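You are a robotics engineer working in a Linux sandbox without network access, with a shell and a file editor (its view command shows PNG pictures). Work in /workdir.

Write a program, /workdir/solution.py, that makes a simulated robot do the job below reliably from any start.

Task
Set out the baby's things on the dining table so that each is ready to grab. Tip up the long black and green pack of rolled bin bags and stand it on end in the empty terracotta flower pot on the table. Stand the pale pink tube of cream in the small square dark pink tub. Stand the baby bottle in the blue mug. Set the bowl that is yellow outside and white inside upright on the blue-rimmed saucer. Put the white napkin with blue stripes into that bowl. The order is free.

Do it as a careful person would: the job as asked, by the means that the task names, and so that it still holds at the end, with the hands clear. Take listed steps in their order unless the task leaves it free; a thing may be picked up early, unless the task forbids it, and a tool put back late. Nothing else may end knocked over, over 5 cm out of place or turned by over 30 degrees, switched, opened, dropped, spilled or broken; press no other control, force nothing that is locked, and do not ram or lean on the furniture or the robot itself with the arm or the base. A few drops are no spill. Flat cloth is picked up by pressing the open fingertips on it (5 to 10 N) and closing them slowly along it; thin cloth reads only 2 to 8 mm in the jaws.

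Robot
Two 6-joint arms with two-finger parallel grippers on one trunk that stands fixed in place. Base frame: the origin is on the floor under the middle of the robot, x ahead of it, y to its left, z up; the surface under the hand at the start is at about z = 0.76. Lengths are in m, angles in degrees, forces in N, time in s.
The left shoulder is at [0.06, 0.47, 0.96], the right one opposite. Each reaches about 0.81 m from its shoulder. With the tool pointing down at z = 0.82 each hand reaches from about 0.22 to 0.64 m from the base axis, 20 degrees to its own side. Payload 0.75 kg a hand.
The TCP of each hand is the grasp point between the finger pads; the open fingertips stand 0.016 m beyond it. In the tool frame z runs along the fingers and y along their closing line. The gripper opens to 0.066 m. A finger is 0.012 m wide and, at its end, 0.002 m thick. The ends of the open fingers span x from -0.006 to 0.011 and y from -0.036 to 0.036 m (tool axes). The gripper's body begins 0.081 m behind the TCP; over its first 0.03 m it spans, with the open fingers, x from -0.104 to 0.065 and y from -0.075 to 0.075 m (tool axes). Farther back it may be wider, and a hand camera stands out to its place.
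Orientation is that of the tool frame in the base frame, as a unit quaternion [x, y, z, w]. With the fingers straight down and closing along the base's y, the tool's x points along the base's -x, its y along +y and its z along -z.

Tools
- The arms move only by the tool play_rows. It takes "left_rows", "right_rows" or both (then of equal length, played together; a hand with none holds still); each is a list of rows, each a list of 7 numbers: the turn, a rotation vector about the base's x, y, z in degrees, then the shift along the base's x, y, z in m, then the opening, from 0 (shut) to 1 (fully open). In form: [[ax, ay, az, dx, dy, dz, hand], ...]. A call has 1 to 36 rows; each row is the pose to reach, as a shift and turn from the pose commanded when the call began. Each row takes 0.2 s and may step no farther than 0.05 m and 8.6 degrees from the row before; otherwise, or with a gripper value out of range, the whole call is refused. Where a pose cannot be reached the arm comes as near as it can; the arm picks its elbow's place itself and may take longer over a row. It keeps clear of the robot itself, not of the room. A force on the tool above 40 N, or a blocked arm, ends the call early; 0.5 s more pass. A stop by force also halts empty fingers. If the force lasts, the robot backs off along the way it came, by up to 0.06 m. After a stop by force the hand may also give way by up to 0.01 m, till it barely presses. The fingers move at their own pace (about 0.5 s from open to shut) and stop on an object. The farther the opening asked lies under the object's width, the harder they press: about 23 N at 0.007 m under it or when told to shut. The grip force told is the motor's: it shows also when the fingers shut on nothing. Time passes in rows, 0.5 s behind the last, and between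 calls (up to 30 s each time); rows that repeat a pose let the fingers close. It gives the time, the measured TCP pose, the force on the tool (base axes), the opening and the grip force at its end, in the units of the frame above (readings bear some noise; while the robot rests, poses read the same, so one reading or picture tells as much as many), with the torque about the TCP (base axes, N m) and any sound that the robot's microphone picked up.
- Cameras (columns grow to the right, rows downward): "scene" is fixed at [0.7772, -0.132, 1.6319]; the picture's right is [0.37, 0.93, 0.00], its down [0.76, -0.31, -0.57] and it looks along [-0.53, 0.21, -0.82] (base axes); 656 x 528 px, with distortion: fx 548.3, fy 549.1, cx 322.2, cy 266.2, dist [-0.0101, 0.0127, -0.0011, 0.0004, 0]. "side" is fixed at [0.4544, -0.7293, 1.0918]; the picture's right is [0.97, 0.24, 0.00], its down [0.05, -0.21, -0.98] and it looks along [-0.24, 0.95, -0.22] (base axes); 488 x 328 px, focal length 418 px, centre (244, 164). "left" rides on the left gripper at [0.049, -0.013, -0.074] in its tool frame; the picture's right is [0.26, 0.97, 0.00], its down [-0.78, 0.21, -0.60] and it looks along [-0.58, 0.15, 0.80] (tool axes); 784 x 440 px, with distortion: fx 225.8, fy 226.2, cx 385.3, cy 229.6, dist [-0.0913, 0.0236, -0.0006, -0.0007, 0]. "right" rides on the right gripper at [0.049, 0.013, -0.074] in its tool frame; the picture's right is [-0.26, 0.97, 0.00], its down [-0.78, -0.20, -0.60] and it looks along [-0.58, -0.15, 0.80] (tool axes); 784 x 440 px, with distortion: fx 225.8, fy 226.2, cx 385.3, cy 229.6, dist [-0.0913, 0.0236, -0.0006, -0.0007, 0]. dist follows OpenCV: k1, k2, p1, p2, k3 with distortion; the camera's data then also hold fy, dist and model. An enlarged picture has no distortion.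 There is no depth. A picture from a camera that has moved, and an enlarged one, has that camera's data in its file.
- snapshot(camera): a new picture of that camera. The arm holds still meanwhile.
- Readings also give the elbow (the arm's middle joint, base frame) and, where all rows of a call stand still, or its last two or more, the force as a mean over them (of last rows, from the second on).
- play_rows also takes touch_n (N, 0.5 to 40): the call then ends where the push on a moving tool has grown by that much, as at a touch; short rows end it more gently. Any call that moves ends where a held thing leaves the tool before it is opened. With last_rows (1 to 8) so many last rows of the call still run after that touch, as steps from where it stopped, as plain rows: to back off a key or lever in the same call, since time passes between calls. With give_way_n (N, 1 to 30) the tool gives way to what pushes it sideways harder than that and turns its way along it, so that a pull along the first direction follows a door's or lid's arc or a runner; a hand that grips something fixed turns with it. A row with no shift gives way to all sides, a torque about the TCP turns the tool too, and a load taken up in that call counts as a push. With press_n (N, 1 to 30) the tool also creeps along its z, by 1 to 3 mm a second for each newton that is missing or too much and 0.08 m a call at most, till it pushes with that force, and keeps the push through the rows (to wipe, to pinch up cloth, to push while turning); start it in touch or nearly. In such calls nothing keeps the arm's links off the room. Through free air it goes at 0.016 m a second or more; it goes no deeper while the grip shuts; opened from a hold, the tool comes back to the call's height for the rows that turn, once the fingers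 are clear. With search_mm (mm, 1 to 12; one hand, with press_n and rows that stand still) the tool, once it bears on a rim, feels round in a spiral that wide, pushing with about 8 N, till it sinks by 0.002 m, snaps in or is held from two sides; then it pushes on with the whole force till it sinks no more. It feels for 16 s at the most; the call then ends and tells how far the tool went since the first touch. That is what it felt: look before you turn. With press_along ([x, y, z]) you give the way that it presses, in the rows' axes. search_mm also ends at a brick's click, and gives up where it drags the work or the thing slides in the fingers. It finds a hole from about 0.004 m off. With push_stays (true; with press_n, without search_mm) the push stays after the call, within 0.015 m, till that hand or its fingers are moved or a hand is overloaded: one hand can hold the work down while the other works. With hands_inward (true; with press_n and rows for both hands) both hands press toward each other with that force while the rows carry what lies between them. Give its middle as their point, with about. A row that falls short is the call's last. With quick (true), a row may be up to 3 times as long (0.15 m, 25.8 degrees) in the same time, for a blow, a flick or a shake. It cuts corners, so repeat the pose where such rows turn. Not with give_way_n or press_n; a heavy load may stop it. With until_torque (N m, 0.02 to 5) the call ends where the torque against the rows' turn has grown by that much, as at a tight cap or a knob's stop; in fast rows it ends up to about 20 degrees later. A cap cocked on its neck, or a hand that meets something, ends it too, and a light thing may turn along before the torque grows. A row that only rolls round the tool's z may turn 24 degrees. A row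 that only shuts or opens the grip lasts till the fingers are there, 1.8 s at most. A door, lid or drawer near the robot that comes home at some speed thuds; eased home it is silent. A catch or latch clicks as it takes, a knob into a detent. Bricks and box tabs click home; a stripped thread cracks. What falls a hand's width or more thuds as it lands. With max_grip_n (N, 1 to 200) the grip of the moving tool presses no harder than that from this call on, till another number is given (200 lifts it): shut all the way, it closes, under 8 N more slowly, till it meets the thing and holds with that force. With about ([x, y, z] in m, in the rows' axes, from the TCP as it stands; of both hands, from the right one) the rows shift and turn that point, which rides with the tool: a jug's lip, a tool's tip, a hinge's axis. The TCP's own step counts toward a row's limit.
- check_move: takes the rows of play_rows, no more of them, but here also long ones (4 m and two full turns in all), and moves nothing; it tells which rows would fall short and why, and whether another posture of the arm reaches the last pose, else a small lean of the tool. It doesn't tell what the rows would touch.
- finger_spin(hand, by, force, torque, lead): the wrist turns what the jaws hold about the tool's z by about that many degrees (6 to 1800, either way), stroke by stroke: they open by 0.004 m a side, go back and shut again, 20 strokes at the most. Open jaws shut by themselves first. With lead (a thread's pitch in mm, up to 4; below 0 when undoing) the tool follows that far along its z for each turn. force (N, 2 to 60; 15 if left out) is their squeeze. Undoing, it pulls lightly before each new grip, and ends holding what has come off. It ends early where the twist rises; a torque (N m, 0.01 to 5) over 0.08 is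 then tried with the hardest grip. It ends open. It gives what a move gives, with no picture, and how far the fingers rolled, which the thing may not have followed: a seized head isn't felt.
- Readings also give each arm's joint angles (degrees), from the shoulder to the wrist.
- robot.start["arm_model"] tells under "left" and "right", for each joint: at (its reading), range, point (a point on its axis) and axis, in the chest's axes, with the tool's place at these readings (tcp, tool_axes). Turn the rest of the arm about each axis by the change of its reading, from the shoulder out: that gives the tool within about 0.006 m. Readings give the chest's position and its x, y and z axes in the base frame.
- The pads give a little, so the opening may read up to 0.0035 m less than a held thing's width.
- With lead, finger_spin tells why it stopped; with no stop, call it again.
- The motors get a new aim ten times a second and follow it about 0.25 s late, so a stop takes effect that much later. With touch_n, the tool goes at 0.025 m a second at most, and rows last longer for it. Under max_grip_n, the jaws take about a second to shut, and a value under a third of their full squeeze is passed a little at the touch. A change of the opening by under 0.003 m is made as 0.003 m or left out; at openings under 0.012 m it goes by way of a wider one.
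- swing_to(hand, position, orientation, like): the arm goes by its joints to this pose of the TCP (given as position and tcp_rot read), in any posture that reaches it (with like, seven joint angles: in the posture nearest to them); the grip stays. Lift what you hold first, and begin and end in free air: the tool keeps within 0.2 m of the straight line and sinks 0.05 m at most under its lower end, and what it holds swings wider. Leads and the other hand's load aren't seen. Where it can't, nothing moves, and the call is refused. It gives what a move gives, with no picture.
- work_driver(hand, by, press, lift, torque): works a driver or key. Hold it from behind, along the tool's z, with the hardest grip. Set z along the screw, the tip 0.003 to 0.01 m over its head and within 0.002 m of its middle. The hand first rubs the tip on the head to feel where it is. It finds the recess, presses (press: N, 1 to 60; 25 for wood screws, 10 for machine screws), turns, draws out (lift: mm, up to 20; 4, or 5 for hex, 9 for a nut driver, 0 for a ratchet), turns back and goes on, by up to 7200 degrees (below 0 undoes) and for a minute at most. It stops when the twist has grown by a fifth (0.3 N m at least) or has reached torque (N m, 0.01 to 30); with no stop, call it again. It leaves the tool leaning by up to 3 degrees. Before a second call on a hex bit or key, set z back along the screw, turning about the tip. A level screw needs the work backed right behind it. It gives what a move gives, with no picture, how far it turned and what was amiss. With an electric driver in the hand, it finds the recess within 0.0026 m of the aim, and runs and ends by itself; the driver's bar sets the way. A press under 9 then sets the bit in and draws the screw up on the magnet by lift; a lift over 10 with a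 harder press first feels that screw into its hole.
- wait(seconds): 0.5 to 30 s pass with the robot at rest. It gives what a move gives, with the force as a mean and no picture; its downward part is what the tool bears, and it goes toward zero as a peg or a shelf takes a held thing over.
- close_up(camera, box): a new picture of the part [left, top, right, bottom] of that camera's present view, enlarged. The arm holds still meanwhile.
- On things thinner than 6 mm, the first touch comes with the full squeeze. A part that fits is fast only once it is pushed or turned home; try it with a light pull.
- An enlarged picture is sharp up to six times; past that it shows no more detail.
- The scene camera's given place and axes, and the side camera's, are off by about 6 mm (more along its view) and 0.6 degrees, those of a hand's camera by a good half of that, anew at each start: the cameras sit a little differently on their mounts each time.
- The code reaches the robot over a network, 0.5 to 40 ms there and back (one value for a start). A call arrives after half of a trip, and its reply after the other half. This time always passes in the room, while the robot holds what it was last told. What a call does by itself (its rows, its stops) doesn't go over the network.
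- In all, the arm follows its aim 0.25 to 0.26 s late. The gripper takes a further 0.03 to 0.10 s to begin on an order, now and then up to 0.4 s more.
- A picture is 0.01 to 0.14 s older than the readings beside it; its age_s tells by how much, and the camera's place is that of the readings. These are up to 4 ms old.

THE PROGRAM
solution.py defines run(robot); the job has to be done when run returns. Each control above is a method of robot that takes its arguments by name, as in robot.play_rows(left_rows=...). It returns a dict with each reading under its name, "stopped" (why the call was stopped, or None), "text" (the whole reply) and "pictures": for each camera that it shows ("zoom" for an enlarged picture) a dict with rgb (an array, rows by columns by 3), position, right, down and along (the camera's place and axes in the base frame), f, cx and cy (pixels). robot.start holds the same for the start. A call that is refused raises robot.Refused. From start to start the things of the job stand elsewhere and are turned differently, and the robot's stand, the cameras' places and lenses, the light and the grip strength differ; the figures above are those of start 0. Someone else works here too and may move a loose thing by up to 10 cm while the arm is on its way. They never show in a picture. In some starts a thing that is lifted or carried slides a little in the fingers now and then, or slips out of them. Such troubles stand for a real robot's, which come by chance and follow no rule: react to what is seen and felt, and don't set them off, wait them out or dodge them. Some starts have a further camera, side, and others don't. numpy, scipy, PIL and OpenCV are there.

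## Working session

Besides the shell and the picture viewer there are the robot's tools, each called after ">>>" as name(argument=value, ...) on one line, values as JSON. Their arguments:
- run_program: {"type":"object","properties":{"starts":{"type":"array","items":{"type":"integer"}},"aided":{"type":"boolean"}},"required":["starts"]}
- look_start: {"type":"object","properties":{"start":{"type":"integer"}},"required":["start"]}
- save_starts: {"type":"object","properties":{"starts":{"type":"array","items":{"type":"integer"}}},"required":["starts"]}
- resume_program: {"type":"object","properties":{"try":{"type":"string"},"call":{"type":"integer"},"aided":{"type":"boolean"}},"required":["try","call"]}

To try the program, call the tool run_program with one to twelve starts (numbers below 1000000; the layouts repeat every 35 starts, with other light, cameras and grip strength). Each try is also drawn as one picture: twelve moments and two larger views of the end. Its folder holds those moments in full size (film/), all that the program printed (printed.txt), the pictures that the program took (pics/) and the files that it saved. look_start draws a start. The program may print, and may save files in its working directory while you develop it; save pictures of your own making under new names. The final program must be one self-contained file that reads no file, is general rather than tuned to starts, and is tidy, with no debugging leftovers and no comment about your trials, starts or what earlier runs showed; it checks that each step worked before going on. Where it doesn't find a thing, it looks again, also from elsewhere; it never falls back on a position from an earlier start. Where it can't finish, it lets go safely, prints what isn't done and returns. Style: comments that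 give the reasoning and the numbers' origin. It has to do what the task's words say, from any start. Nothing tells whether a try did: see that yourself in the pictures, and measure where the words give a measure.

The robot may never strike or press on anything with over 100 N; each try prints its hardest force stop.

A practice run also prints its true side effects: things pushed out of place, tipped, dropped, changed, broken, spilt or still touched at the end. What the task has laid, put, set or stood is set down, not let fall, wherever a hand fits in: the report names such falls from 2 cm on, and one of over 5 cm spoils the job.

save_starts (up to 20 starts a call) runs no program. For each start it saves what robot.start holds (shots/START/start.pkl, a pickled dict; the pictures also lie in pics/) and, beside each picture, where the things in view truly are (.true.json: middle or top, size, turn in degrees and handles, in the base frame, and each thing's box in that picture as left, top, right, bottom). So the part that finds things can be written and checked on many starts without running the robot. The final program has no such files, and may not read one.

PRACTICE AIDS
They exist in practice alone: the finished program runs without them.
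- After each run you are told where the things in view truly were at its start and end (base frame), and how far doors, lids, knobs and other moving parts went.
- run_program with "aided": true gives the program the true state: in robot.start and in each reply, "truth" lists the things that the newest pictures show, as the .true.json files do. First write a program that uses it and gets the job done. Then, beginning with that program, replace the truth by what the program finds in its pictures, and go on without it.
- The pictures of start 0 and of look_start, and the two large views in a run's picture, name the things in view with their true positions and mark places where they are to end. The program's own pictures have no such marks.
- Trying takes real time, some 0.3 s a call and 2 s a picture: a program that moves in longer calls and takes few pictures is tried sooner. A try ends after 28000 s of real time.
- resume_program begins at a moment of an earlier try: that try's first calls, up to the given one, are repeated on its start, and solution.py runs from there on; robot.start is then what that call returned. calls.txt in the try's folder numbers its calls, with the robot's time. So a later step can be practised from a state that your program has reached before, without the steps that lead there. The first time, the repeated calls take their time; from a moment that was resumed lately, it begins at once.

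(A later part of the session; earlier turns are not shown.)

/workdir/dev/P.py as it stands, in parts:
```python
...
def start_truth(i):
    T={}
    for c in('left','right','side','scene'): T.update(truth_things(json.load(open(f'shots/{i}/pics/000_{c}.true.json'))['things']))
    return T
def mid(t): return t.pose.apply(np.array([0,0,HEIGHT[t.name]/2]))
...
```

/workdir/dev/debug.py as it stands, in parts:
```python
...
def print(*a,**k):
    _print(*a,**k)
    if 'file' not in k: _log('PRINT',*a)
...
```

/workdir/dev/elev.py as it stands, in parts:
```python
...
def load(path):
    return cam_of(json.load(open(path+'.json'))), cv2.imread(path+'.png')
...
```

```bash
cd /workdir && cat src/b_view.py
```

```text
# ----------------------------------------------------------------- pictures

# Colours as ranges of log(R/G), log(G/B) and log brightness, after the picture has been
# balanced so that the yellow tablecloth reads CLOTH. That takes out exposure and colour cast.
CLOTH = np.array([0.10, 0.32, 0.0])
COLOURS = {
    "crimson": [((0.7, 9), (-9, 0.05), (-9, 9))],
    "clay": [((0.40, 1.1), (0.22, 9), (-9, 0.3))],
    "white": [((-0.02, 0.14), (-0.02, 0.20), (-0.6, 9))],
    "china": [((-0.02, 0.16), (0.02, 0.23), (-1.5, 9))],
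    "pink": [((0.14, 0.55), (-0.2, 0.10), (-0.8, 9))],
    "salmon": [((0.17, 0.6), (-0.02, 0.19), (-0.8, 9))],
    "green": [((-9, -0.15), (0.25, 9), (-9, 9))],
    "wrapper": [((-9, -0.1), (0.2, 9), (-9, 9)), ((-9, 0.22), (-0.3, 0.15), (-9, -0.8)), ((-9, 0.35), (-0.3, 0.33), (-9, -1.3))],
    "black": [((-9, 0.25), (-0.3, 0.2), (-9, -0.75))],
    "blue": [((-9, -0.15), (-9, -0.45), (-9, 9))],
    "stripe": [((-0.4, -0.07), (-0.45, -0.06), (-1.3, 9))],
    "napkin": [((-0.4, 0.14), (-0.45, 0.16), (-1.1, 9))],
}
SOFT = np.array([0.05, 0.06, 0.3])      # over this much beyond its range a colour fades out


def sample(image, uv):
    flat = uv.reshape(len(uv), -1, 2).astype(np.float32)
    return cv2.remap(image, flat, None, cv2.INTER_LINEAR).reshape(uv.shape[:-1] + image.shape[2:])


class Body:
    """Something whose pose is estimated: a thing or a camera. It may ride on a carrier (a hand, a pot)."""

    def __init__(self, pose, name=None):
        self.name, self.carrier, self.place = name, None, pose

    @property
    def pose(self):
        return self.carrier.pose * self.place if self.carrier else self.place

    def hand_to(self, carrier):
        self.carrier, self.place = carrier, carrier.pose.inv() * self.pose if carrier else self.pose

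    def basis(self):
        """Turn and shift, in base axes, for each of the six numbers that correct the pose."""
        return np.kron(np.eye(2), self.pose.R)

    def correct(self, step):
        self.place = self.place * Pose(step[3:], rotation(step[:3]))

    @property
    def lying(self):
        return abs(self.pose.R[2, 2]) < 0.5

    def spread(self, degrees, mm):
        """Covariance of those six numbers, for a doubt about and along the base's axes."""
        sigma = np.r_[np.radians(degrees) * np.ones(3), np.ones(3) * mm / 1000]
        return self.basis().T @ np.diag(sigma ** 2) @ self.basis()

    def leeway(self, mm):
        """The same for a move of about `mm`, in the ways that are open to a thing where it is."""
        if isinstance(self.carrier, Arm):       # between the pads it mostly swings about the closing line
            link = np.kron(np.eye(2), self.place.R.T)
            link[3:, :3] = self.place.R.T @ np.cross(self.place.p, np.eye(3))
            sigma = mm * np.r_[np.radians([0.8, 2, 0.8]), 0.001, 0.0004, 0.001]
            return link @ np.diag(sigma ** 2) @ link.T
        if self.carrier:
            return self.spread(mm, mm)
        yaw = mm if self.lying or self.name in SYMMETRY else 0.02       # on the table it slides, turns or rolls
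        roll = np.radians(mm) * (self.lying and self.name == "pack")
        return self.spread(np.array([0.02, 0.02, yaw]), np.array([mm, mm, 0.05])) + np.diag([0, 0, roll ** 2, 0, 0, 0])


class Doubt:
    """Joint covariance of the poses of some bodies."""

    def __init__(self, spreads):
        self.columns, self.matrix = {}, np.zeros((0, 0))
        for body, spread in spreads.items():
            self.reset(body, spread)

    def reset(self, body, spread):
        if body not in self.columns:
            self.columns[body] = slice(len(self.matrix), len(self.matrix) + 6)
            self.matrix = np.pad(self.matrix, (0, 6))
        self.matrix[self.columns[body]] = self.matrix[:, self.columns[body]] = 0
        self.widen(body, spread)

    def widen(self, body, spread):
        self.matrix[self.columns[body], self.columns[body]] += spread


def camera_pose(picture):
    axes = np.array([picture["right"], picture["down"], picture["along"]], float).T
    return Pose(picture["position"], Rotation.from_matrix(axes).as_matrix())


class View:
    """One picture, taken by a camera that sits at `mount` on `body`."""

    def __init__(self, picture, body, mount=Pose()):
        self.body, self.mount = body, mount
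        self.f = np.array([picture["f"], picture.get("fy", picture["f"])])
        self.centre = np.array([picture["cx"], picture["cy"]])
        self.dist = np.array(picture.get("dist", np.zeros(5)))
        self.rgb = cv2.GaussianBlur(picture["rgb"].astype(np.float32), (0, 0), 0.7)
        self.light = cv2.GaussianBlur(picture["rgb"].astype(np.float32) ** 2, (0, 0), 0.7)
        self.free = np.pad(np.ones(np.array(self.rgb.shape[:2]) - 6, np.float32), 3)
        self.maps = {}
        r, g, b = np.log(self.rgb + 12).transpose(2, 0, 1)     # 12: keeps the grain of dark pixels small
        self.tone = np.dstack([r - g, g - b, (r + g + b) / 3])
        self.tone += (CLOTH - self.cloth_tone()).astype(np.float32)

    @property
    def pose(self):
        return self.body.pose * self.mount

    @property
    def steep(self):
        """Whether it looks down on the table; from the side, things and lines run together."""
        return self.pose.R[2, 2] < -0.45

    def cloth_tone(self):
        grid = np.stack(np.meshgrid(np.arange(0.25, 0.75, 0.01), np.arange(-0.2, 0.42, 0.01), TABLE), -1)
        tones = sample(self.tone, self.project(grid.reshape(-1, 3)))
        yellow = (abs(tones[:, 0] - 0.1) < 0.16) & (abs(tones[:, 1] - 0.37) < 0.2) & (tones[:, 2] > 4.2)
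        return np.median(tones[yellow], 0) if yellow.sum() > 30 else CLOTH + [0, 0, 5.1]

    def pixels(self, local):
        """Pixels of points in the camera's frame; points behind it land far outside the picture."""
        x, y = (np.clip(local[..., i] / np.maximum(local[..., 2], 1e-3), -4, 4) for i in (0, 1))
        k1, k2, p1, p2, k3 = self.dist
        r2 = x * x + y * y
        k = 1 + r2 * (k1 + r2 * (k2 + r2 * k3))
        k += 2 * (p1 * y + p2 * x)
        return np.stack([(x * k + p2 * r2) * self.f[0] + self.centre[0], (y * k + p1 * r2) * self.f[1] + self.centre[1]], -1)

    def project(self, points):
        return self.pixels(self.pose.local(points))

    def like(self, colour):
        """How much each pixel looks like the colour, 0 to 1. For "line": how blue and dark it is."""
        if colour not in self.maps:
            if colour == "line":
                self.maps[colour] = self.tone @ np.float32([-1, -1, -0.7])
            else:
                fits = []
                for ranges in np.array(COLOURS[colour], np.float32):
                    beyond = np.maximum(ranges[:, 0] - self.tone, self.tone - ranges[:, 1]) / SOFT
                    fits.append(np.clip(1 - np.maximum.reduce(list(beyond.transpose(2, 0, 1))), 0, 1))
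                self.maps[colour] = np.max(fits, 0).astype(np.float32)
        return self.maps[colour]

    def outline(self, points, count):
        """Points along the outline of a convex set: in space, in pixels, and their outward normals."""
        pose = self.pose
        nearness = 1 / np.linalg.norm(points - pose.p, axis=1, keepdims=True)
        rays = (points - pose.p) * nearness
        # The hull is taken as seen straight on, so that it is right also for things beside the camera.
        ahead = unit(rays.mean(0))
        across = unit(np.array([ahead[1], -ahead[0], 0]) + 1e-6)
        flat = rays @ np.c_[across, np.cross(ahead, across)] / np.maximum(rays @ ahead, 0.02)[:, None]
        loop = cv2.convexHull(flat.astype(np.float32), returnPoints=False)[:, 0]
        corners = np.c_[rays, nearness][np.r_[loop, loop[0]]]
        run = np.r_[0, np.cumsum(np.linalg.norm(np.diff(corners[:, :3], axis=0), axis=1))]
        at = ((np.arange(count) + 0.5) / count + np.array([[0], [0.002], [-0.002]])) * run[-1]
        mixed = np.stack([np.interp(at, run, column) for column in corners.T], -1)
        on = pose.p + mixed[..., :3] / mixed[..., 3:]
        uv = self.pixels(pose.local(on))
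        along = (uv[1] - uv[2]) / (np.linalg.norm(uv[1] - uv[2], axis=1, keepdims=True) + 1e-9)
        return on[0], uv[0], along[:, ::-1] * [1, -1]

    def cover(self, points, margin):
        """Mark what lies behind a piece of the robot as not seen."""
        depth = self.pose.local(points)[:, 2]
        if depth.max() > 0.02:
            forward = np.maximum(0.005 - depth, 0)[:, None] * self.pose.R[:, 2]
            polygon = np.clip(self.outline(points + forward, 300)[1], -3000, 3000).astype(np.int32)
            cv2.fillPoly(self.free, [polygon], 0)
            cv2.polylines(self.free, [polygon], True, 0, 2 * margin)

    def contrast(self, colour, uv, normal, gap):
        """How well the pixels `gap` to either side of the points fit an outline of the colour, 0 to 1."""
        image = self.like(colour)
        inside, outside = sample(image, uv - gap * normal), sample(image, uv + gap * normal)
        if colour == "line":        # the blue lines stand out by 0.1 to 0.5, by distance
            return np.clip((sample(image, uv) - np.maximum(inside, outside)) / 0.12, 0, 1)
        return np.clip(inside - outside, 0, 1)


class Trace:
    """The stretches of one part's outline that nothing hides in a view."""

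    def __init__(self, view, thing, part, things):
        self.view, self.thing, self.colour = view, thing, part.colour
        eye = view.pose.p
        size = part.radius * view.f[0] / np.linalg.norm(thing.pose.apply(part.middle) - eye)
        count = int(np.clip(1.2 * size, 24, 80))
        points, uv, normal = view.outline(thing.pose.apply(part.points), count)
        depth = view.pose.local(points)[:, 2]
        seen = (sample(view.free, uv) > 0.99) & (depth > 0.02)
        sight = (eye - points) / np.linalg.norm(eye - points, axis=1, keepdims=True)
        for other in things if seen.any() else ():
            for piece in SHAPES[other.name]:
                if piece is part or piece.planes is None:
                    continue
                if np.linalg.norm(np.cross(other.pose.apply(piece.middle) - points, sight), axis=1).min() > piece.radius + 0.003:
                    continue
                if other is not thing:
                    start, grown = points + 0.004 * sight, 0.002
                elif piece.colour == part.colour:       # no edge shows in front of the same colour either
                    start, grown = points - 0.2 * sight, -0.0005
                else:
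                    start, grown = points + 0.004 * sight, -0.0005
                seen &= ~piece.blocks(other.pose.local(start), other.pose.local(eye), grown)
        self.points, self.uv, self.normal = points[seen], uv[seen], normal[seen]
        self.weight = min(1.0, 30 / count)          # neighbouring points share their errors
        self.scale = view.f[0] / np.maximum(depth[seen], 0.05) / 1000           # pixels per mm
        self.gap = np.maximum(1.8, 2.2 * self.scale * (self.colour == "line"))[:, None, None]

    def match(self, reach):
        """For each point: pixels along its normal to the best edge within reach, and how good that is."""
        steps = np.arange(-reach - 1, reach + 1.1, 0.5)
        normal = self.normal[:, None]
        uv = self.uv[:, None] + steps[:, None] * normal
        fits = self.view.contrast(self.colour, uv, normal, self.gap) * sample(self.view.free, uv)
        if self.colour == "line":
            blue = self.view.like("line")
            peak = 2 * sample(blue, uv) - sample(blue, uv - self.gap * normal) - sample(blue, uv + self.gap * normal)
        else:
            peak = np.linalg.norm(sample(self.view.light, uv + 0.7 * normal) - sample(self.view.light, uv - 0.7 * normal), axis=2)
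        # The colour says which edge it is, the steepest change says exactly where it lies.
        top = np.zeros(peak.shape, bool)
        top[:, 1:-1] = (peak[:, 1:-1] >= peak[:, 2:]) & (peak[:, 1:-1] > peak[:, :-2])
        fits = cv2.dilate(fits, np.ones((1, 3))) * top
        best = (fits * np.maximum(peak, 0) ** 0.3 * np.exp(-0.5 * (steps / (1.2 * reach)) ** 2)).argmax(1)
        rows, best = np.arange(len(best)), np.clip(best, 1, len(steps) - 2)
        a, b, c = (peak[rows, best + k] for k in (-1, 0, 1))
        fine = np.clip((c - a) / np.maximum(2 * b - a - c, 1e-6) / 4, -0.25, 0.25)
        return steps[best] + fine, fits[rows, best]


def traces(views, wanted, things):
    found = [Trace(view, thing, part, things) for view in views for thing in wanted
             for part in SHAPES[thing.name] if part.colour]
    return [trace for trace in found if len(trace.points) > 2]


def support(views, thing, things):
    """Share of the thing's expected outline that the pictures show, and on how many points that rests."""
    hits = total = 0.0
    for trace in traces(views, [thing], things):
        offset, fits = trace.match(3)
        hits += trace.weight * (np.minimum(1.5 * fits, 1) * (abs(offset) < 1.3 + 0.8 * trace.scale)).sum()
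        total += trace.weight * len(fits)
    return hits / max(total, 1), total


def absent(views, thing, things):
    """Whether the pictures show other colours where the thing should be. A missing outline alone does not
    tell that: there is none where the black pack is seen against the black plate."""
    right = total = 0.0
    for trace in traces(views, [thing], things):
        if trace.colour != "line":
            inside = trace.uv - (1.5 + 2 * trace.scale[:, None]) * trace.normal
            right += trace.weight * sample(trace.view.like(trace.colour), inside).sum()
            total += trace.weight * len(inside)
    return right < 0.5 * total - 3


def fit(views, wanted, things, doubt, reaches, guesses=None):
    """Correct the bodies in `doubt` until the outlines of the `wanted` things lie on the edges in the pictures.

    Robust least squares, a round for each of the `reaches` (mm), with the doubt as its prior;
    the doubt shrinks by what the pictures tell."""
    prior = normal = np.linalg.inv(doubt.matrix)
    moved = np.zeros(len(prior))
    for body, step in (guesses or {}).items():
        body.correct(step)
        moved[doubt.columns[body]] = step
    for reach in reaches:
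        rows, offsets, weights, widths = [], [], [], []
        for trace in traces(views, wanted, things):
            pixels = max(3, round(reach * max(np.median(trace.scale), 0.5)))
            offset, fits = trace.match(pixels)
            slope = ((trace.view.project(trace.points + 1e-4 * np.eye(3)[:, None]) - trace.uv) * trace.normal).sum(2).T / 1e-4
            row = np.zeros((len(offset), len(prior)))
            for body, sign in ((trace.thing, 1), (trace.thing.carrier, 1), (trace.view.body, -1)):
                if body in doubt.columns:
                    lever = trace.points - body.pose.p
                    row[:, doubt.columns[body]] += sign * np.c_[np.cross(lever, slope), slope] @ body.basis()
            sigma = np.hypot(0.7, 0.7 * trace.scale)        # grain of the picture, and 0.7 mm of the shapes
            rows.append(row)
            offsets.append(offset)
            weights.append(fits * trace.weight / sigma ** 2)
            widths.append(np.maximum(sigma, pixels / 4))
        if not rows:
            break
        J, offset, weight, width = (np.concatenate(v) for v in (rows, offsets, weights, widths))
        step = np.zeros(len(prior))
        for widen in (3, 2, 1.5, 1, 1, 1):
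            w = weight / (1 + ((offset - J @ step) / (widen * 1.5 * width)) ** 2) ** 2
            normal = J.T @ (w[:, None] * J) + prior
            step = np.linalg.solve(normal, J.T @ (w * offset) - prior @ moved)
        moved += step
        for body, column in doubt.columns.items():
            body.correct(step[column])
    doubt.matrix = np.linalg.inv(normal)


def merit(views, thing, things):
    """The support, marked down where little of the thing can be seen."""
    share, total = support(views, thing, things)
    return share * total / (total + 10)


CELL = 0.005        # step of the searches


def square(half):
    """Level shifts that fill a square."""
    within = np.arange(-half, half - 1e-9, CELL)
    return np.c_[tuple(grid(within, within, [0.0]))]


def rough_fit(name, poses, offsets, views):
    """Try each of the poses with each of the offsets. Returns the best score and its pose."""
    scores = np.zeros((len(poses.p), len(offsets)))
    for view in views:
        gap = 1.5 + CELL * view.f[0] / max(np.linalg.norm(poses.p.mean(0) - view.pose.p), 0.15)
        for part in SHAPES[name]:
            if part.colour:
                points, _, normal = map(np.array, zip(*(view.outline(each, 20) for each in poses.apply(part.points))))
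                uv = view.project(points[:, None] + offsets[:, None])
                scores += (view.contrast(part.colour, uv, normal[:, None], gap) * sample(view.free, uv)).sum(2)
    pose, offset = np.unravel_index(scores.argmax(), scores.shape)
    return scores.max(), poses[pose].shifted(offsets[offset])


def on_table(name, views, lying, near=None):
    """The likeliest poses of a thing anywhere on the table, or within 0.15 m of `near`."""
    tile = 0.06
    offsets = square(tile / 2)
    key = [part for part in SHAPES[name] if part.colour not in (None, "line")][-1]
    yaws = np.arange(0, 360, 12) if lying else np.arange(0, SYMMETRY.get(name, 1), 20)
    # Outlines are only tried on the tiles where most of the views show the thing's own colour.
    tiles = np.c_[tuple(grid(np.arange(0.23, 0.76, tile), np.arange(-0.27, 0.6, tile)))]
    if near is not None:
        tiles = tiles[np.linalg.norm(tiles - near[:2], axis=1) < 0.15]
    height = TABLE + (LYING[name][1] if lying else key.middle[2])
    spots = np.c_[tiles, np.full(len(tiles), height)][:, None] + 1.5 * offsets
    shown = sum(sample(view.like(key.colour), view.project(spots)) for view in views) if len(tiles) else spots[..., 0]
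    promise = np.sort(shown, axis=1)[:, -6:].mean(1)
    tiles = tiles[np.argsort(-promise)[:min((promise > 0.5).sum(), 360 // len(yaws))]]
    peaks = [rough_fit(name, resting(name, lying, x, y, yaws), offsets, views) for x, y in tiles]
    return [pose for _, pose in sorted(peaks, key=lambda peak: -peak[0])[:4]]


def best_of(name, poses, carrier, views, others):
    """Fit the thing from each of the poses; returns the best merit and the thing as it was fitted."""
    best = (0.0, None)
    for pose in poses:
        thing = Body(pose, name)
        thing.hand_to(carrier)
        fit(views, [thing], others + [thing], Doubt({thing: thing.leeway(6 if carrier else 15)}), (12, 7, 4))
        best = max(best, (merit(views, thing, others + [thing]), thing), key=lambda pair: pair[0])
    return best


def aim(view, things):
    """First guess for a camera that is far off: the correction that turns it, by up to 9 degrees
    about each axis, so that the outlines fit best."""
    found, pose = traces([view], things, things), view.body.pose
    best = np.zeros(3)
    for degrees, gap in ((np.arange(-9, 9.1, 1.5), 5), (np.arange(-1.5, 1.6, 0.5), 2.5)):
        turns = best + np.radians(np.stack(np.meshgrid(degrees, degrees, degrees[::2]), -1).reshape(-1, 3)) @ pose.R.T
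        score = -0.05 * (np.degrees(turns) ** 2).sum(1)
        for trace in found:
            uv = view.project(Pose(pose.p, rotation(-turns)).apply(trace.points - pose.p))
            score += trace.weight * (view.contrast(trace.colour, uv, trace.normal, gap) * sample(view.free, uv)).sum(1)
        best = turns[score.argmax()]
    return np.linalg.solve(view.body.basis(), np.r_[best, 0, 0, 0])
```

```bash
cd /workdir && cat dev/P.py dev/x_drop.py dev/debug.py dev/p2.py dev/L.py; ls runs | tail -30
```

```text
import glob
for _f in sorted(glob.glob('/workdir/src/[a-z]_*.py')): exec(compile(open(_f).read(),_f,'exec'))
import pickle,json,time
np.set_printoptions(precision=2,suppress=True,linewidth=200)
NAMES={'roll of bin bags':'pack','flower pot':'pot','hand cream tube':'tube','sponge caddy':'tub','baby bottle':'bottle','tea mug':'mug','breakfast bowl':'bowl','saucer':'saucer','tissue box':'tissue box'}
def truth_things(T):
    out={}
    for t in T:
        if t['name'] in NAMES and 'centre' in t:
            n=NAMES[t['name']]; x,y=t['centre'][:2]
            if n=='mug': x-=.0143*np.cos(np.radians(t['yaw'])); y-=.0143*np.sin(np.radians(t['yaw']))
            out[n]=Body(resting(n,n=='pack',x,y,t['yaw']+90*(n=='tissue box')),n)
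    return out
def start_truth(i):
    T={}
    for c in('left','right','side','scene'): T.update(truth_things(json.load(open(f'shots/{i}/pics/000_{c}.true.json'))['things']))
    return T
def mid(t): return t.pose.apply(np.array([0,0,HEIGHT[t.name]/2]))
def draw(view,things,k=1,match=True):
    im=cv2.resize(np.clip(view.rgb[...,::-1]*(0.5+0.5*view.free[...,None]),0,255).astype(np.uint8),None,fx=k,fy=k,interpolation=cv2.INTER_CUBIC)
    for t in traces([view],things,things):
        off,fits=t.match(3)
        for u,o,f,sc in zip(t.uv,off,fits,t.scale):
            cv2.circle(im,tuple((((u+.5)*k-.5)*16).astype(int).tolist()),16,(0,255,0) if f>.3 and abs(o)<1.3+.8*sc else (0,0,255),-1,cv2.LINE_AA,4)
    return im
class _R:
    def snapshot(s,camera): return s.start
def saved_world(i):
    things,cams,arms=pickle.load(open('view/worlds.pkl','rb'))[i]
    r=_R(); r.start=pickle.load(open(f'shots/{i}/start.pkl','rb')); w=World.__new__(World); w.robot=r
    w.things={n:Body(Pose(*v),n) for n,v in things.items()}; w.cameras=[Body(Pose(*v),n) for n,v in zip(('scene','side'),cams)]
    w.arms={s:Arm(r,s) for s in arms}
    for s,a in w.arms.items(): a.correct(arms[s][0]); a.mount=Pose(*arms[s][1:])
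    return w,[w.view(b) for b in w.cameras+list(w.arms.values())]


# practice of the recovery: the tube and the bottle are let fall once
_sd = set_down
_dropped = set()
def set_down(world, thing, plan):
    if thing.name in _dropped:
        return _sd(world, thing, plan)
    _dropped.add(thing.name); arm = world.arms[plan.side]
    arm.go(within_reach(arm.pose.shifted(0.02 * UP), arm.name))
    cands = [arm.pose * Pose(R=turn("y", a)) for a in (-28, 28)]
    arm.go(max(cands, key=lambda p: joint_margin(joints(p, arm.name))))
    arm.set_width(0.066, rows=1)
    raise Slip("practice drop")
World.undone = lambda self: [n for n in ("tube", "bottle") if not self.seated(n)]


# ======================= development wrapper (not part of the final program)
import pickle as _pk, traceback as _tb, time as _time
np.set_printoptions(precision=1, suppress=True, linewidth=200)
_NAMES={'roll of bin bags':'pack','flower pot':'pot','hand cream tube':'tube','sponge caddy':'tub','baby bottle':'bottle','tea mug':'mug','breakfast bowl':'bowl','saucer':'saucer','tissue box':'tissue box','napkin':'napkin'}
_L=open('log.txt','w',buffering=1); _D={'truth':{}, 'n':0, 't':0, 'moves':[], 'looks':0, 'calls':0}
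def _log(*a): print('%5.1f #%d'%(_D['t'],_D['calls']),*a,file=_L)
class _Spy:
    def __init__(s,r): s.r=r; s.start=r.start; s.Refused=r.Refused; s._t(r.start)
    def _t(s,o):
        _D['t']=o.get('t',_D['t'])
        for t in o.get('truth',[]) or []:
            if t['name'] in _NAMES: _D['truth'][_NAMES[t['name']]]=dict(t,n=_D['looks'])
    def __getattr__(s,k):
        f=getattr(s.r,k)
        def g(**kw):
            _D['calls']+=1; t0=_time.time(); o=f(**kw); s._t(o); _D.setdefault('real',{}).setdefault(k+kw.get('camera',''),[]).append(_time.time()-t0)
            if k=='play_rows' and (o['stopped'] or any('short' in x for x in o) or 'sound' in o['text'].lower() or 0): _log('REPLY',o['text'].replace('\n',' | ')[:(900 if 'press_n' in kw else 330)])
            return o
        return g
def _mid(t): return t.pose.apply(np.array([0,0,HEIGHT[t.name]/2]))
def _draw(view,things):
    im=np.clip(view.rgb[...,::-1]*(0.6+0.4*view.free[...,None]),0,255).astype(np.uint8).copy()
    for t in traces([view],things,things):
        off,fits=t.match(3)
        for u,o,f,sc in zip(t.uv,off,fits,t.scale):
            cv2.circle(im,tuple((u*16).astype(int).tolist()),16,(0,255,0) if f>.3 and abs(o)<1.3+.8*sc else (0,0,255),-1,cv2.LINE_AA,4)
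    return im
_look=World.look
def _look2(self,arm,*a,**k):
    _D['looks']+=1; before=arm.pose; st={n:(t.pose,t.carrier and t.carrier.name) for n,t in self.things.items()}
    _look(self,arm,*a,**k); views=self.views
    s=before.step_to(arm.pose); txt=''
    ref=[]
    for n,t in self.things.items():
        T=_D['truth'].get(n)
        if T and 'centre' in T and T['n']==_D['looks']:
            c=np.array(T['centre'],float)
            if n=='mug': c[:2]-=.0143*np.array([np.cos(np.radians(T['yaw'])),np.sin(np.radians(T['yaw']))])
            ref.append((n,_mid(t)-c,T))
    m=np.median([r[1] for r in ref],0)*[1,1,0] if ref else 0
    for n,e,T in ref:
        t=self.things[n]
        if t.carrier or np.linalg.norm((e-m)[:2])>.003: txt+=' | %s%s err %s tilt %.0f/%s z %.3f'%(n,'*' if t.carrier else '',(e-m)*1000,np.degrees(np.arccos(min(1,abs(t.pose.R[2,2])))),T.get('tilt'),T['centre'][2])
    for n,t in self.things.items():
        if t.carrier: txt+=' sup %s %.2f/%d'%((n,)+support(views,t,self.all()))
    _log('look',_D['looks'],arm.name,'hand by',np.degrees(s[:3]),s[3:]*1000,'shift',np.round(m*1000,0),txt)
    ims=[_draw(v,self.all()) for v in views]; H=max(i.shape[0] for i in ims)
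    cv2.imwrite('look%03d.jpg'%_D['looks'],np.hstack([np.pad(i,((0,H-i.shape[0]),(0,0),(0,0))) for i in ims]),[1,80])
World.look=_look2
_survey=World.survey
def _survey2(self):
    _survey(self); views=self.views
    _log('survey',' '.join('%s %.2f'%(n,merit(views,t,self.all())) for n,t in self.things.items()),'MISSING' if self.missing() else '',self.missing() or '')
    ims=[_draw(v,self.all()) for v in views]; H=max(i.shape[0] for i in ims)
    cv2.imwrite('look000.jpg',np.hstack([np.pad(i,((0,H-i.shape[0]),(0,0),(0,0))) for i in ims]),[1,80])
World.survey=_survey2
_seek=World.seek
def _seek2(self,name,views):
    old=self.things.get(name); m=old and merit(views,old,self.all()); old=old and _mid(old); t0=_time.process_time(); r=_seek(self,name,views)
    if old is not None: _log('seek',name,'%.2f'%m,'%.1fs'%(_time.process_time()-t0),*(('->%.2f'%merit(views,self.things[name],self.all()),'by',(_mid(self.things[name])-old)*1000,'tilt %.0f'%np.degrees(np.arccos(min(1,abs(self.things[name].pose.R[2,2]))))) if r else ('kept',)))
    elif not r or _D['looks']: _log('seek',name,'found' if r else 'not found',r and _mid(self.things[name])*1000)
    return r
World.seek=_seek2
_follow=Arm.follow
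def _follow2(self,path,pace,*a,**k):
    q0,l0=self.q.copy(),self.lead.copy()
    try: return _follow(self,path,pace,*a,**k)
    finally:
        s=path[-1].step_to(self.pose); want=joints(path[-1],self.name)-self.offset
        _D['moves'].append((self.name,q0,l0,want,self.lead.copy(),self.q.copy(),self.width))
        _log('  move',self.name,'to',path[-1].p*1000,'tilt %.0f'%np.degrees(np.arccos(-path[-1].R[2,2].clip(-1,1))),'len %.0f'%(1000*np.linalg.norm(np.diff(path.p,axis=0),axis=1).sum()),'top %.0f'%(1000*path.p[:,2].max()),'err',np.degrees(s[:3]),s[3:]*1000,'w %.1f'%(self.width*1000))
Arm.follow=_follow2
_sw=Arm.set_width
def _sw2(self,width,*a,**k):
    p=self.pose; r=_sw(self,width,*a,**k); _log('  width %.0f -> %.1f'%(width*1000,self.width*1000),'force',r[self.name+'_grasp_force'],'hand moved',(self.pose.p-p.p)*1000); return r
Arm.set_width=_sw2
_pm=plan_move
def plan_move(thing,*a,**k):
    p=_pm(thing,*a,**k); _log('PLAN',thing.name,p.side,'cost %.1f'%p.cost,p.side and (p.grasp(thing).R[:,2]*100,p.taken.p*1000,p.held.R[:,2]*100,p.width)); return p
_pr=plan_route
def plan_route(*a,**k):
    r=_pr(*a,**k)
    if r[0]>15: _log('  route cost %.1f'%r[0])
    return r
_nab=World.napkin_at_bowl
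def _nab2(self):
    r=_nab(self); _log('BOWL share %.3f out %.1f cm2'%(r[0],1e4*np.linalg.norm(r[1],axis=1).sum()),r[1].sum(0)*1e4,'table',len(self.napkin()),_D['truth'].get('napkin',{}).get('corners')); return r
World.napkin_at_bowl=_nab2
_ho=hand_over
def hand_over(*a):
    r=_ho(*a); _log('  hand_over',r.p*1000,'closing',r.R[:,1]); return r
_play=Arm.play
def _play2(self,*a,**k):
    r=_play(self,*a,**k)
    if 'press_n' in k: _log('  press',self.pose.p*1000,'w %.1f'%(self.width*1000),r[self.name+'_wrist_force'])
    return r
Arm.play=_play2
_print=print
def print(*a,**k):
    _print(*a,**k)
    if 'file' not in k: _log('PRINT',*a)
_run=run
def run(robot):
    t0=_time.time()
    try: _run(_Spy(robot))
    except Exception: _log(_tb.format_exc()); print(_tb.format_exc()[-600:])
    _pk.dump(_D,open('dbg.pkl','wb')); _log('END real %.0f s'%(_time.time()-t0),{k:(len(v),round(sum(v))) for k,v in _D.get('real',{}).items()})
import sys; sys.path.insert(0,'dev')
from P import *
def e(p,side): return np.degrees(joints(p,side)[...,2]).min()
for i in map(int,sys.argv[1:]):
    T=start_truth(i); out=[]; t0=time.time()
    if 'tissue box' not in T: T['tissue box']=Body(resting('tissue box',False,T['saucer'].pose.p[0]+.105,T['saucer'].pose.p[1]+.195,0),'tissue box')
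    for name in JOBS:
        th,ho=T[name],T[JOBS[name][0]]; room=Room([t for n,t in T.items() if n!=name]); nd=0
        plan=plan_move(th,ho,room)
        while name=='pack' and plan.cost>25 and nd<3:
            d,g=plan_drag(th,room)
            if not(d.cost+8<plan.cost and apart(d.grasp(th),g)>.005): break
            th.place=g*d.grasp(th).inv()*th.pose; nd+=1; plan=plan_move(th,ho,room)
        if plan.side is None: out.append(name+' NONE'); continue
        s=plan.side; path=plan.raising(th); hv=hover_height(name); pts=hand_skin(plan.width)
        goals=ho.pose*seats(name)*plan.held; c=room.visit_cost(s,goals,pts,hv)+.5*abs(joints(goals,s)-joints(path[-1],s)).max(1); k=c.argmin()
        load=np.vstack([hand_skin(.04),(plan.held.inv()*plan.footing.inv()).apply(SKINS[name])])
        rc,route=plan_route(s,path[-1].shifted(LIFT*UP*(not th.lying)),goals[k].shifted(hv*UP),room,load)
        out.append('%s %s%s c%3.0f e%3.0f/%3.0f/%3.0f t%2.0f'%(name[:4],s[0],'d'*nd,plan.cost,e(path,s),e(route,s),min(e(goals[k],s),e(goals[k].shifted(hv*UP),s)),np.degrees(np.arccos(-path[0].R[2,2].clip(-1,1)))))
        th.place=ho.pose*seats(name)[k]*plan.footing.inv(); out[-1]+=" L%+d"%np.sign((seats(name)[k].R.T@UP)[0].round(3))
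    print('%2d'%i,' | '.join(out),flush=True)
#!/usr/bin/env python3
"""condensed log: L.py run [t0 t1] [-m]"""
import sys,re
a=[x for x in sys.argv[1:] if not x.startswith('-')]; t0,t1=(float(a[1]),float(a[2])) if len(a)>2 else (0,1e9)
for l in open(f'/workdir/runs/{a[0]}/log.txt'):
    l=l.rstrip()
    try: t=float(l.split()[0])
    except: print(l); continue
    if not t0<=t<=t1: continue
    if '  move' in l and '-m' not in sys.argv: continue
    if '-s' in sys.argv and (' look ' in l or ' width' in l or 'kept' in l or 'hand_over' in l): continue
    l=re.sub(r'np.float64|array','',l); l=re.sub(r'\s+',' ',l); l=re.sub(r'\[ ','[',l); l=re.sub(r'shift \[[^\]]*\]','',l)
    if '-a' not in sys.argv:
        parts=l.split(' | ')
        if ' look ' in l: l=re.sub(r'hand by \[[^\]]*\]','',parts[0])+' '.join(' | '+re.sub(r' sup.*','',p) for p in parts[1:] if any(k in p.split()[0] for k in sys.argv[1:] +[x[2:] for x in sys.argv if x.startswith('--')]) or abs(max(map(float,re.findall(r'-?[\d.]+',re.search(r'\[(.*?)\]',p)[1])),key=abs))>5)+' '+' '.join(re.findall(r'sup \w+ [\d./]+',l) if '-u' in sys.argv else [])
    print(l[:260])
012_start0
013_start0
014_start0
015_start39
015_start54
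015_start71
015_start78
016_start36
016_start37
016_start49
016_start58
016_start62
017_start40
017_start41
017_start42
017_start44
017_start45
017_start46
017_start48
017_start50
017_start51
017_start52
017_start53
017_start73
018_start44
018_start52
019_start55
019_start56
019_start57
019_start59
```

```bash
cd /workdir && nproc && free -g | head -2 && python3 dev/L.py 019_start56 0 140 -s -m | cut -c1-230 | head -60; for s in 55 56 57 59; do grep -o "tube\* err [^|]*" runs/019_start$s/log.txt | tail -1; done
```

```text
2
               total        used        free      shared  buff/cache   available
Mem:               3           0           3           0           0           3
 3.8 #1 move left to [170. 320. 1060.] tilt 0 len 267 top 1071 err [-0.3 -0.1 -0.2] [-1.8 0.2 3.4] w 66.0
 9.5 #3 move right to [170. -320. 1060.] tilt 0 len 359 top 1060 err [0.4 0. -0. ] [-1.5 -1.3 5.4] w 66.0
 9.5 #7 survey pot 0.87 tub 0.86 tissue box 0.58 mug 0.65 tube 0.71 bottle 0.71 saucer 0.72 bowl 0.79 pack 0.56
 9.5 #7 PLAN tube left cost 6.3 (([-0., 0., -100.]), ([0., 0., 92.]), ([0., 0., -100.]), (0.066))
 17.4 #8 move left to [237.5 -3.8 942. ] tilt 0 len 357 top 1065 err [0.4 0.2 0.2] [0. 1.5 -9.1] w 66.0
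 19.3 #12 move left to [237.8 -2.6 912. ] tilt 0 len 19 top 931 err [0.5 0.1 0.1] [0.8 1. -0.3] w 66.0
 21.4 #16 move left to [238. -2.8 882. ] tilt 0 len 30 top 912 err [-0.4 0.1 0. ] [-0.1 0.9 0.4] w 66.0
 23.5 #20 move left to [238.1 -2.9 852. ] tilt 0 len 31 top 883 err [0.1 -0.2 -0.2] [-0.8 -0.2 0.1] w 66.0
 27.9 #22 move left to [237. -2.3 880.4] tilt 0 len 30 top 880 err [0.9 0.3 -0. ] [-0.2 -0. -6.3] w 45.1
 29.2 #23 move left to [236.8 -2.3 894.1] tilt 1 len 20 top 894 err [0. -0. 0.] [0.2 -1.7 -0.4] w 45.1
 31.9 #24 move left to [237. -3.9 893.7] tilt 27 len 0 top 894 err [-0.1 0.3 0.7] [1.3 1.6 2. ] w 45.1
 33.2 #25 PRINT Trouble: practice drop
 37.3 #27 move left to [234.5 11.5 954.3] tilt 27 len 58 top 954 err [-0.4 -0.1 -0.2] [0.2 -2.8 1.4] w 66.0
 39.0 #28 move left to [234.6 8.7 1015.6] tilt 28 len 60 top 1016 err [0. -0.1 0. ] [0.7 -2. -1.3] w 66.0
 42.7 #29 move left to [170. 320. 1060.] tilt 0 len 323 top 1060 err [-0.6 -0.9 -0. ] [-1.7 0.4 13.3] w 66.0
 42.7 #32 seek tube found [214.3 27.8 772.5]
 42.7 #35 PLAN bottle right cost 3.1 (([6.5, 11.3, -99.1]), ([0., 0., 124.]), ([6.5, 11.3, -99.1]), (0.066))
 51.7 #36 move right to [273.6 -87.8 973.4] tilt 7 len 280 top 1073 err [-0.2 0.5 0.1] [-1.1 -1.2 -7. ] w 66.0
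 53.5 #40 move right to [274.6 -87.2 943.3] tilt 7 len 23 top 965 err [0.1 0.1 0.3] [0.5 -0.8 1.4] w 66.0
 55.6 #44 move right to [276.8 -83.9 913.6] tilt 7 len 31 top 944 err [-0.3 0.1 -0.5] [-0.7 -0. -1.2] w 66.0
 57.7 #48 move right to [278.6 -80.4 883.8] tilt 7 len 29 top 912 err [-0.1 -0.2 -0.3] [0.4 -1.1 0.7] w 66.0
 61.3 #50 move right to [279.5 -81.9 912.4] tilt 8 len 30 top 912 err [-1.4 0.8 0.1] [-0.2 -0.2 -8.7] w 51.9
 62.6 #51 move right to [279.3 -82.1 923.8] tilt 6 len 20 top 924 err [0.1 -0.1 0. ] [0.3 0.1 0.1] w 51.9
 65.1 #52 move right to [279.5 -82. 923.8] tilt 22 len 0 top 924 err [1. -0.4 0.1] [0.6 1.5 8.3] w 51.9
 66.4 #53 PRINT Trouble: practice drop
 70.6 #55 move right to [280.3 -80.2 992.3] tilt 21 len 60 top 992 err [-0.7 0.4 0.1] [0.8 1.2 -5.7] w 66.0
 72.3 #56 move right to [278.7 -83.1 1046.6] tilt 21 len 60 top 1047 err [0.7 -0.4 -0. ] [0.4 0.4 7.4] w 66.0
 72.3 #56 route cost 724.8
 77.8 #58 move right to [170. -320. 1060.] tilt 0 len 261 top 1060 err [0.2 -0.3 -0.3] [-1. -1.6 4.2] w 66.0
 77.8 #61 seek tub 0.19 0.1s ->0.76 by [18.5 33.5 0. ] tilt 0
 77.8 #61 seek bottle found [332. -62.3 787. ]
 77.8 #64 PLAN tube right cost 33.0 (([-27.5, 27.7, -92. ]), ([10.6, -0.9, 96.4]), ([-92. , 8.1, -38.3]), (0.066))
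 89.2 #66 move right to [256.2 -35. 868.4] tilt 23 len 356 top 1066 err [-0.5 -0.1 -0.2] [0.8 0.1 -2.6] w 66.0
 92.5 #70 move right to [256.1 -34.6 838.4] tilt 23 len 27 top 865 err [-0.3 0.3 -0. ] [0.1 -0.6 1.4] w 66.0
 95.7 #74 move right to [248.2 -27. 810.8] tilt 23 len 32 top 840 err [0.1 -0.2 -0.3] [-0.6 -1. -0.7] w 66.0
 98.9 #78 move right to [239.9 -18.7 783.2] tilt 23 len 29 top 810 err [0.3 -0.1 0. ] [2.9 0.1 5.9] w 65.1
100.0 #79 move right to [239.9 -18.7 783.2] tilt 23 len 7 top 789 err [0.9 -0.2 -0.5] [3.4 1.9 5.7] w 64.5
101.2 #80 move right to [239.9 -18.7 783.2] tilt 23 len 7 top 789 err [0.6 -0.5 -0.4] [2.9 1.7 5.7] w 65.3
102.3 #81 move right to [239.9 -18.7 783.2] tilt 23 len 7 top 789 err [0.7 -0.5 -0.3] [2.8 1.7 5.7] w 65.6
103.4 #82 move right to [239.9 -18.7 783.2] tilt 23 len 7 top 789 err [0.6 -0.5 -0.1] [3. 1.6 5.8] w 65.3
110.3 #85 move right to [239.9 -18.7 855.2] tilt 43 len 72 top 855 err [46.5 29.1 -0.8] [-10.8 -4. -65.7] w 45.5
110.3 #85 PRINT Trying again: row 1 steps farther than a row can; nothing moved
112.0 #86 move right to [229.1 -22.7 819.5] tilt 14 len 30 top 820 err [-2.7 1.2 -0.8] [-4. -7.1 -18.4] w 46.2
113.1 #90 PRINT Trying again: the tube cannot be set down as it is held
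116.1 #91 move right to [225.6 -30.2 832.6] tilt 14 len 30 top 833 err [-0.1 -0.3 -0.3] [3.3 -0.6 -0.9] w 45.8
117.7 #95 route cost 79.9
128.2 #97 move right to [352.5 82.4 944.3] tilt 67 len 484 top 1057 err [-0.2 -0.2 0.1] [-0.7 -2.9 1.2] w 45.3
136.0 #102 move right to [361.7 88.9 947.6] tilt 38 len 56 top 959 err [0. 0.9 0.3] [-0.2 -0.7 -3.7] w 45.3
138.2 #106 move right to [362.1 89.7 939.6] tilt 38 len 20 top 952 err [0.4 -0.2 -0.2] [-0.4 -0.9 6.6] w 45.3
139.9 #107 move right to [362.1 89.7 939.6] tilt 38 len 7 top 946 err [0.6 -0.3 0.3] [-0.5 1.2 5.9] w 45.3
tube* err [0.  0.8 0.1] tilt 0/180 z 0.864 sup tube 0.77/38
tube* err [-1.2 -1.8 -0.4] tilt 1/180 z 0.819 sup tube 0.91/29
tube* err [ 0.7  0.  -0.1] tilt 0/180 z 0.819 sup tube 0.90/42
```

```bash
cd /workdir && cat > dev/q0.py <<'EOF'
import sys; sys.path.insert(0,'dev')
from P import *
for i in range(0,35,2):
    T=start_truth(i)
    print(i,' '.join('%s(%.2f,%.2f)'%(n[:4],*mid(t)[:2]) for n,t in T.items() if n in('bottle','mug','tube','tub','pot','pack','bowl','saucer')))
print(json.load(open('shots/0/pics/000_scene.true.json'))['things'])
EOF
python3 dev/q0.py
```

```text
0 pack(0.23,0.16) tube(0.32,-0.07) bott(0.28,-0.15) bowl(0.54,0.07) sauc(0.27,0.35) tub(0.32,0.03) mug(0.41,-0.14) pot(0.37,0.16)
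2 pack(0.23,0.16) tube(0.28,-0.05) bott(0.24,-0.16) bowl(0.55,0.14) sauc(0.27,0.35) mug(0.47,-0.08) tub(0.34,0.04) pot(0.37,0.17)
4 pack(0.23,0.16) tube(0.24,-0.03) bott(0.23,-0.12) bowl(0.53,0.15) sauc(0.26,0.36) tub(0.35,0.03) mug(0.37,-0.12) pot(0.36,0.15)
6 pack(0.28,0.11) tube(0.30,-0.03) bott(0.29,-0.20) bowl(0.60,0.11) sauc(0.32,0.30) pot(0.42,0.13) mug(0.44,-0.20) tub(0.48,-0.04)
8 pack(0.25,0.16) tube(0.27,-0.00) bott(0.26,-0.17) bowl(0.54,0.01) sauc(0.27,0.35) pot(0.49,0.21) tub(0.37,0.03) mug(0.40,-0.13)
10 pack(0.23,0.16) tube(0.24,0.03) bott(0.23,-0.16) bowl(0.56,0.11) sauc(0.27,0.38) tub(0.36,0.02) pot(0.37,0.16) mug(0.40,-0.14)
12 pack(0.28,0.16) tube(0.30,-0.04) bott(0.29,-0.15) bowl(0.59,0.06) sauc(0.32,0.39) mug(0.42,-0.14) tub(0.42,0.03) pot(0.40,0.15)
14 pack(0.23,0.12) tube(0.27,-0.04) bott(0.28,-0.14) bowl(0.53,0.05) sauc(0.27,0.35) tub(0.36,0.01) mug(0.40,-0.14) pot(0.45,0.23)
16 pack(0.35,0.11) tube(0.35,-0.13) bott(0.29,-0.08) bowl(0.58,-0.05) sauc(0.32,0.35) mug(0.42,-0.15) tub(0.39,-0.05) pot(0.54,0.13)
18 pack(0.23,0.11) tube(0.32,-0.13) bott(0.24,-0.12) bowl(0.57,0.14) sauc(0.25,0.29) pot(0.35,0.13) tub(0.37,-0.02) mug(0.51,-0.14)
20 pack(0.25,0.12) tube(0.25,-0.05) bott(0.30,-0.15) bowl(0.55,0.06) sauc(0.26,0.34) tub(0.36,0.03) mug(0.45,-0.10) pot(0.43,0.22)
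22 pack(0.28,0.11) tube(0.33,-0.09) bott(0.31,-0.16) bowl(0.60,0.07) sauc(0.32,0.30) pot(0.45,0.13) tub(0.37,-0.01) mug(0.46,-0.17)
24 pack(0.28,0.11) tube(0.31,-0.04) bott(0.28,-0.14) bowl(0.60,0.06) sauc(0.32,0.30) tub(0.40,-0.02) mug(0.48,-0.16) pot(0.39,0.12)
26 pack(0.28,0.10) tube(0.34,-0.14) bott(0.31,-0.21) bowl(0.55,-0.01) sauc(0.32,0.30) pot(0.39,0.12) tub(0.41,-0.04) mug(0.46,-0.21)
28 pack(0.28,0.11) tube(0.28,-0.04) bott(0.29,-0.17) bowl(0.57,0.05) sauc(0.32,0.34) mug(0.39,-0.20) tub(0.41,-0.02) pot(0.39,0.12)
30 pack(0.28,0.10) tube(0.30,-0.04) bott(0.33,-0.15) bowl(0.60,0.13) sauc(0.32,0.30) tub(0.39,-0.03) mug(0.50,-0.11) pot(0.42,0.13)
32 pack(0.22,0.17) tube(0.34,-0.06) bott(0.25,-0.15) bowl(0.51,0.10) sauc(0.27,0.35) pot(0.47,0.26) tub(0.37,0.07) mug(0.51,-0.08)
34 pack(0.28,0.11) tube(0.28,-0.03) bott(0.29,-0.18) bowl(0.57,0.11) sauc(0.32,0.30) pot(0.40,0.13) tub(0.36,-0.05) mug(0.51,-0.11)
[{'name': 'roll of bin bags', 'centre': [0.229, 0.16, 0.786], 'size': [0.19, 0.05, 0.053], 'yaw': -90.0, 'tilt': 2, 'foot_top_z': [0.759, 0.814], 'box': [312, 229, 414, 279]}, {'name': 'flower pot', 'top': [0.37, 0.16, 0.767], 'size': [0.055, 0.055], 'yaw': -90.0}, {'name': 'hand cream tube', 'centre': [0.323, -0.073, 0.815], 'size': [0.045, 0.025, 0.11], 'yaw': -96.0, 'tilt': 0, 'foot_top_z': [0.76, 0.87], 'box': [244, 303, 276, 347]}, {'name': 'pink caddy', 'top': [0.323, 0.027, 0.764], 'size': [0.069, 0.079], 'yaw': 118.0}, {'name': 'baby bottle', 'centre': [0.28, -0.149, 0.842], 'size': [0.054, 0.054, 0.164], 'yaw': 12.0, 'tilt': 0, 'foot_top_z': [0.76, 0.924], 'box': [188, 283, 230, 348]}, {'name': 'tea mug', 'top': [0.41, -0.138, 0.765], 'size': [0.036, 0.036], 'yaw': 89.0}, {'name': 'breakfast bowl', 'centre': [0.536, 0.071, 0.793], 'size': [0.13, 0.13, 0.066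], 'yaw': -9.0, 'tilt': 0, 'foot_top_z': [0.76, 0.826], 'box': [351, 367, 437, 452]}, {'name': 'saucer', 'centre': [0.27, 0.35, 0.769], 'size': [0.136, 0.136, 0.018], 'yaw': -90.0, 'tilt': 0, 'foot_top_z': [0.76, 0.778], 'box': [426, 214, 497, 271]}, {'name': 'napkin', 'centre': [0.431, 0.421, 0.762], 'corners': [[0.524, 0.36, 0.77], [0.524, 0.47, 0.771], [0.347, 0.47, 0.761], [0.347, 0.36, 0.761]], 'top_z': 0.776, 'own_corners': [[0.347, 0.47, 0.76], [0.347, 0.47, 0.761], [0.346, 0.469, 0.761], [0.347, 0.47, 0.761]], 'lies_open': 0.28, 'box': [485, 258, 593, 351]}, {'name': 'sponge caddy', 'centre': [0.323, 0.027, 0.792], 'size': [0.075, 0.085, 0.065], 'yaw': 118.0, 'tilt': 0, 'foot_top_z': [0.76, 0.825], 'box': [286, 279, 347, 347]}, {'name': 'tea mug', 'centre': [0.41, -0.124, 0.805], 'size': [0.109, 0.076, 0.09], 'yaw': 89.0, 'tilt': 0, 'foot_top_z': [0.76, 0.85], 'box': [210, 352, 279, 414]}, {'name': 'flower pot', 'centre': [0.37, 0.16, 0.814], 'size': [0.12, 0.12, 0.108], 'yaw': -90.0, 'tilt': 0, 'foot_top_z': [0.76, 0.868], 'box': [365, 258, 438, 339]}]
```

```bash
cd /workdir && ls runs/019_start57 runs/019_start57/pics | head -40; python3 dev/L.py 019_start57 75 125 -m | cut -c1-200 | head -40
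```

```text
runs/019_start57:
calls.txt
dbg.pkl
film
film.png
log.txt
look000.jpg
look001.jpg
look002.jpg
look003.jpg
look004.jpg
look005.jpg
look006.jpg
look007.jpg
look008.jpg
look009.jpg
look010.jpg
look011.jpg
look012.jpg
look013.jpg
look014.jpg
look015.jpg
look016.jpg
look017.jpg
look018.jpg
look019.jpg
look020.jpg
look021.jpg
look022.jpg
look023.jpg
look024.jpg
look025.jpg
look026.jpg
pics
printed.txt
solution.py

runs/019_start57/pics:
000_left.json
000_left.png
 76.4 #57 move right to [316.3 -147.6 1050.4] tilt 21 len 60 top 1050 err [0.1 -0.2 0.1] [0.3 0.1 -1. ] w 66.0
 80.8 #58 move right to [170. -320. 1060.] tilt 0 len 227 top 1060 err [0.2 -0.4 0.5] [-0. -0.1 6.1] w 66.0
 80.8 #61 seek bottle found [344.7 -125.4 787. ]
 80.8 #61 look 9 left  [-0.2 0.2 0.3]  | tissue box err [-1.8 2.5 8.4] tilt 0/0 z 0.794 
 80.8 #64 seek pack 0.47 2.5s kept
 80.8 #64 look 10 right  [-0.5 -0.6 -1.7]  | tissue box err [-1.8 2.5 8.4] tilt 0/0 z 0.794 
 80.8 #64 PLAN tube right cost 24.9 (([-13.6, -23.6, -96.2]), ([11.1, -1. , 95. ]), ([-96.2, 8.4, -25.9]), (0.066))
 92.2 #66 move right to [324.4 -33. 871.3] tilt 16 len 385 top 1064 err [-0.2 0.1 0.1] [1. 1. -2.2] w 66.0
 92.2 #69 look 11 right  [0.9 -0.4 1.1]  
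 94.5 #70 move right to [326.1 -34.1 841.2] tilt 16 len 29 top 870 err [0. 0. -0.1] [-0.9 -0.5 0.4] w 66.0
 94.5 #73 look 12 right  [-0.3 -0.4 -0.8]  
 96.7 #74 move right to [321.7 -41.4 812.4] tilt 16 len 29 top 841 err [-0. 0.1 0.2] [-0.4 -0.9 -1.4] w 66.0
 96.7 #77 look 13 right  [0.3 0.5 -0.1]  
 98.9 #78 move right to [317.2 -48.3 783.5] tilt 16 len 28 top 811 err [0.1 -0.3 -0.1] [0.7 -0.1 3. ] w 66.0
100.0 #79 move right to [317.2 -48.3 783.5] tilt 16 len 3 top 786 err [0. 0.2 0.1] [-0.8 -0.5 -1.7] w 66.0
102.7 #80 width 0 -> 45.3 force 7.5 hand moved [0.3 0.4 0. ]
109.4 #82 move right to [317.2 -48.3 854. ] tilt 50 len 70 top 854 err [-0.1 -0.4 0.3] [1.6 -0.6 1.5] w 45.0
110.5 #83 move right to [317.2 -48.3 854. ] tilt 50 len 2 top 855 err [0.5 -0.1 -0.3] [-0.6 -0. 1.6] w 45.0
111.7 #84 width 0 -> 45.0 force 9.6 hand moved [-0.2 0.3 0. ]
111.7 #87 look 14 right  [-1.4 -0.2 2.3]  
118.9 #89 move right to [366.3 5.8 938.8] tilt 81 len 171 top 950 err [-0.6 0.3 0.1] [-0.5 -0. -2.8] w 45.0
118.9 #92 look 15 right  [-0.8 0.6 2.8]  
120.8 #93 move right to [366.7 6.9 929.7] tilt 83 len 9 top 939 err [0.5 -0.1 -0. ] [0.8 0.3 2.4] w 45.0
122.0 #94 move right to [366.7 6.9 929.7] tilt 83 len 3 top 932 err [-0.3 -0. -0.1] [0. -0.3 -1.7] w 45.0
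122.0 #97 look 16 right  [-1.1 1.1 -0.3]  
124.3 #98 move right to [366.2 6.6 901.9] tilt 83 len 26 top 928 err [0.3 -0.1 0.1] [-0.8 -0.7 1.2] w 45.0
124.3 #101 look 17 right  [-0.1 -0. -0.9]  
```

```bash
cd /workdir && python3 - <<'EOF'
import cv2,numpy as np
ims=[]
for s,l in ((57,11),(57,12),(57,3),(59,11),(59,12),(59,3)):
    im=cv2.imread(f'runs/019_start{s}/look{l:03d}.jpg'); print(im.shape)
    h=im[:440,-784:]
    ims.append(cv2.resize(h[60:400,160:620],None,fx=1.15,fy=1.15,interpolation=cv2.INTER_CUBIC))
cv2.imwrite('view/d.png',np.vstack([np.hstack(ims[:3]),np.hstack(ims[3:])]))
EOF
```

```text
(528, 1928, 3)
(528, 1928, 3)
(528, 1928, 3)
(528, 1928, 3)
(528, 1928, 3)
(528, 1928, 3)
```

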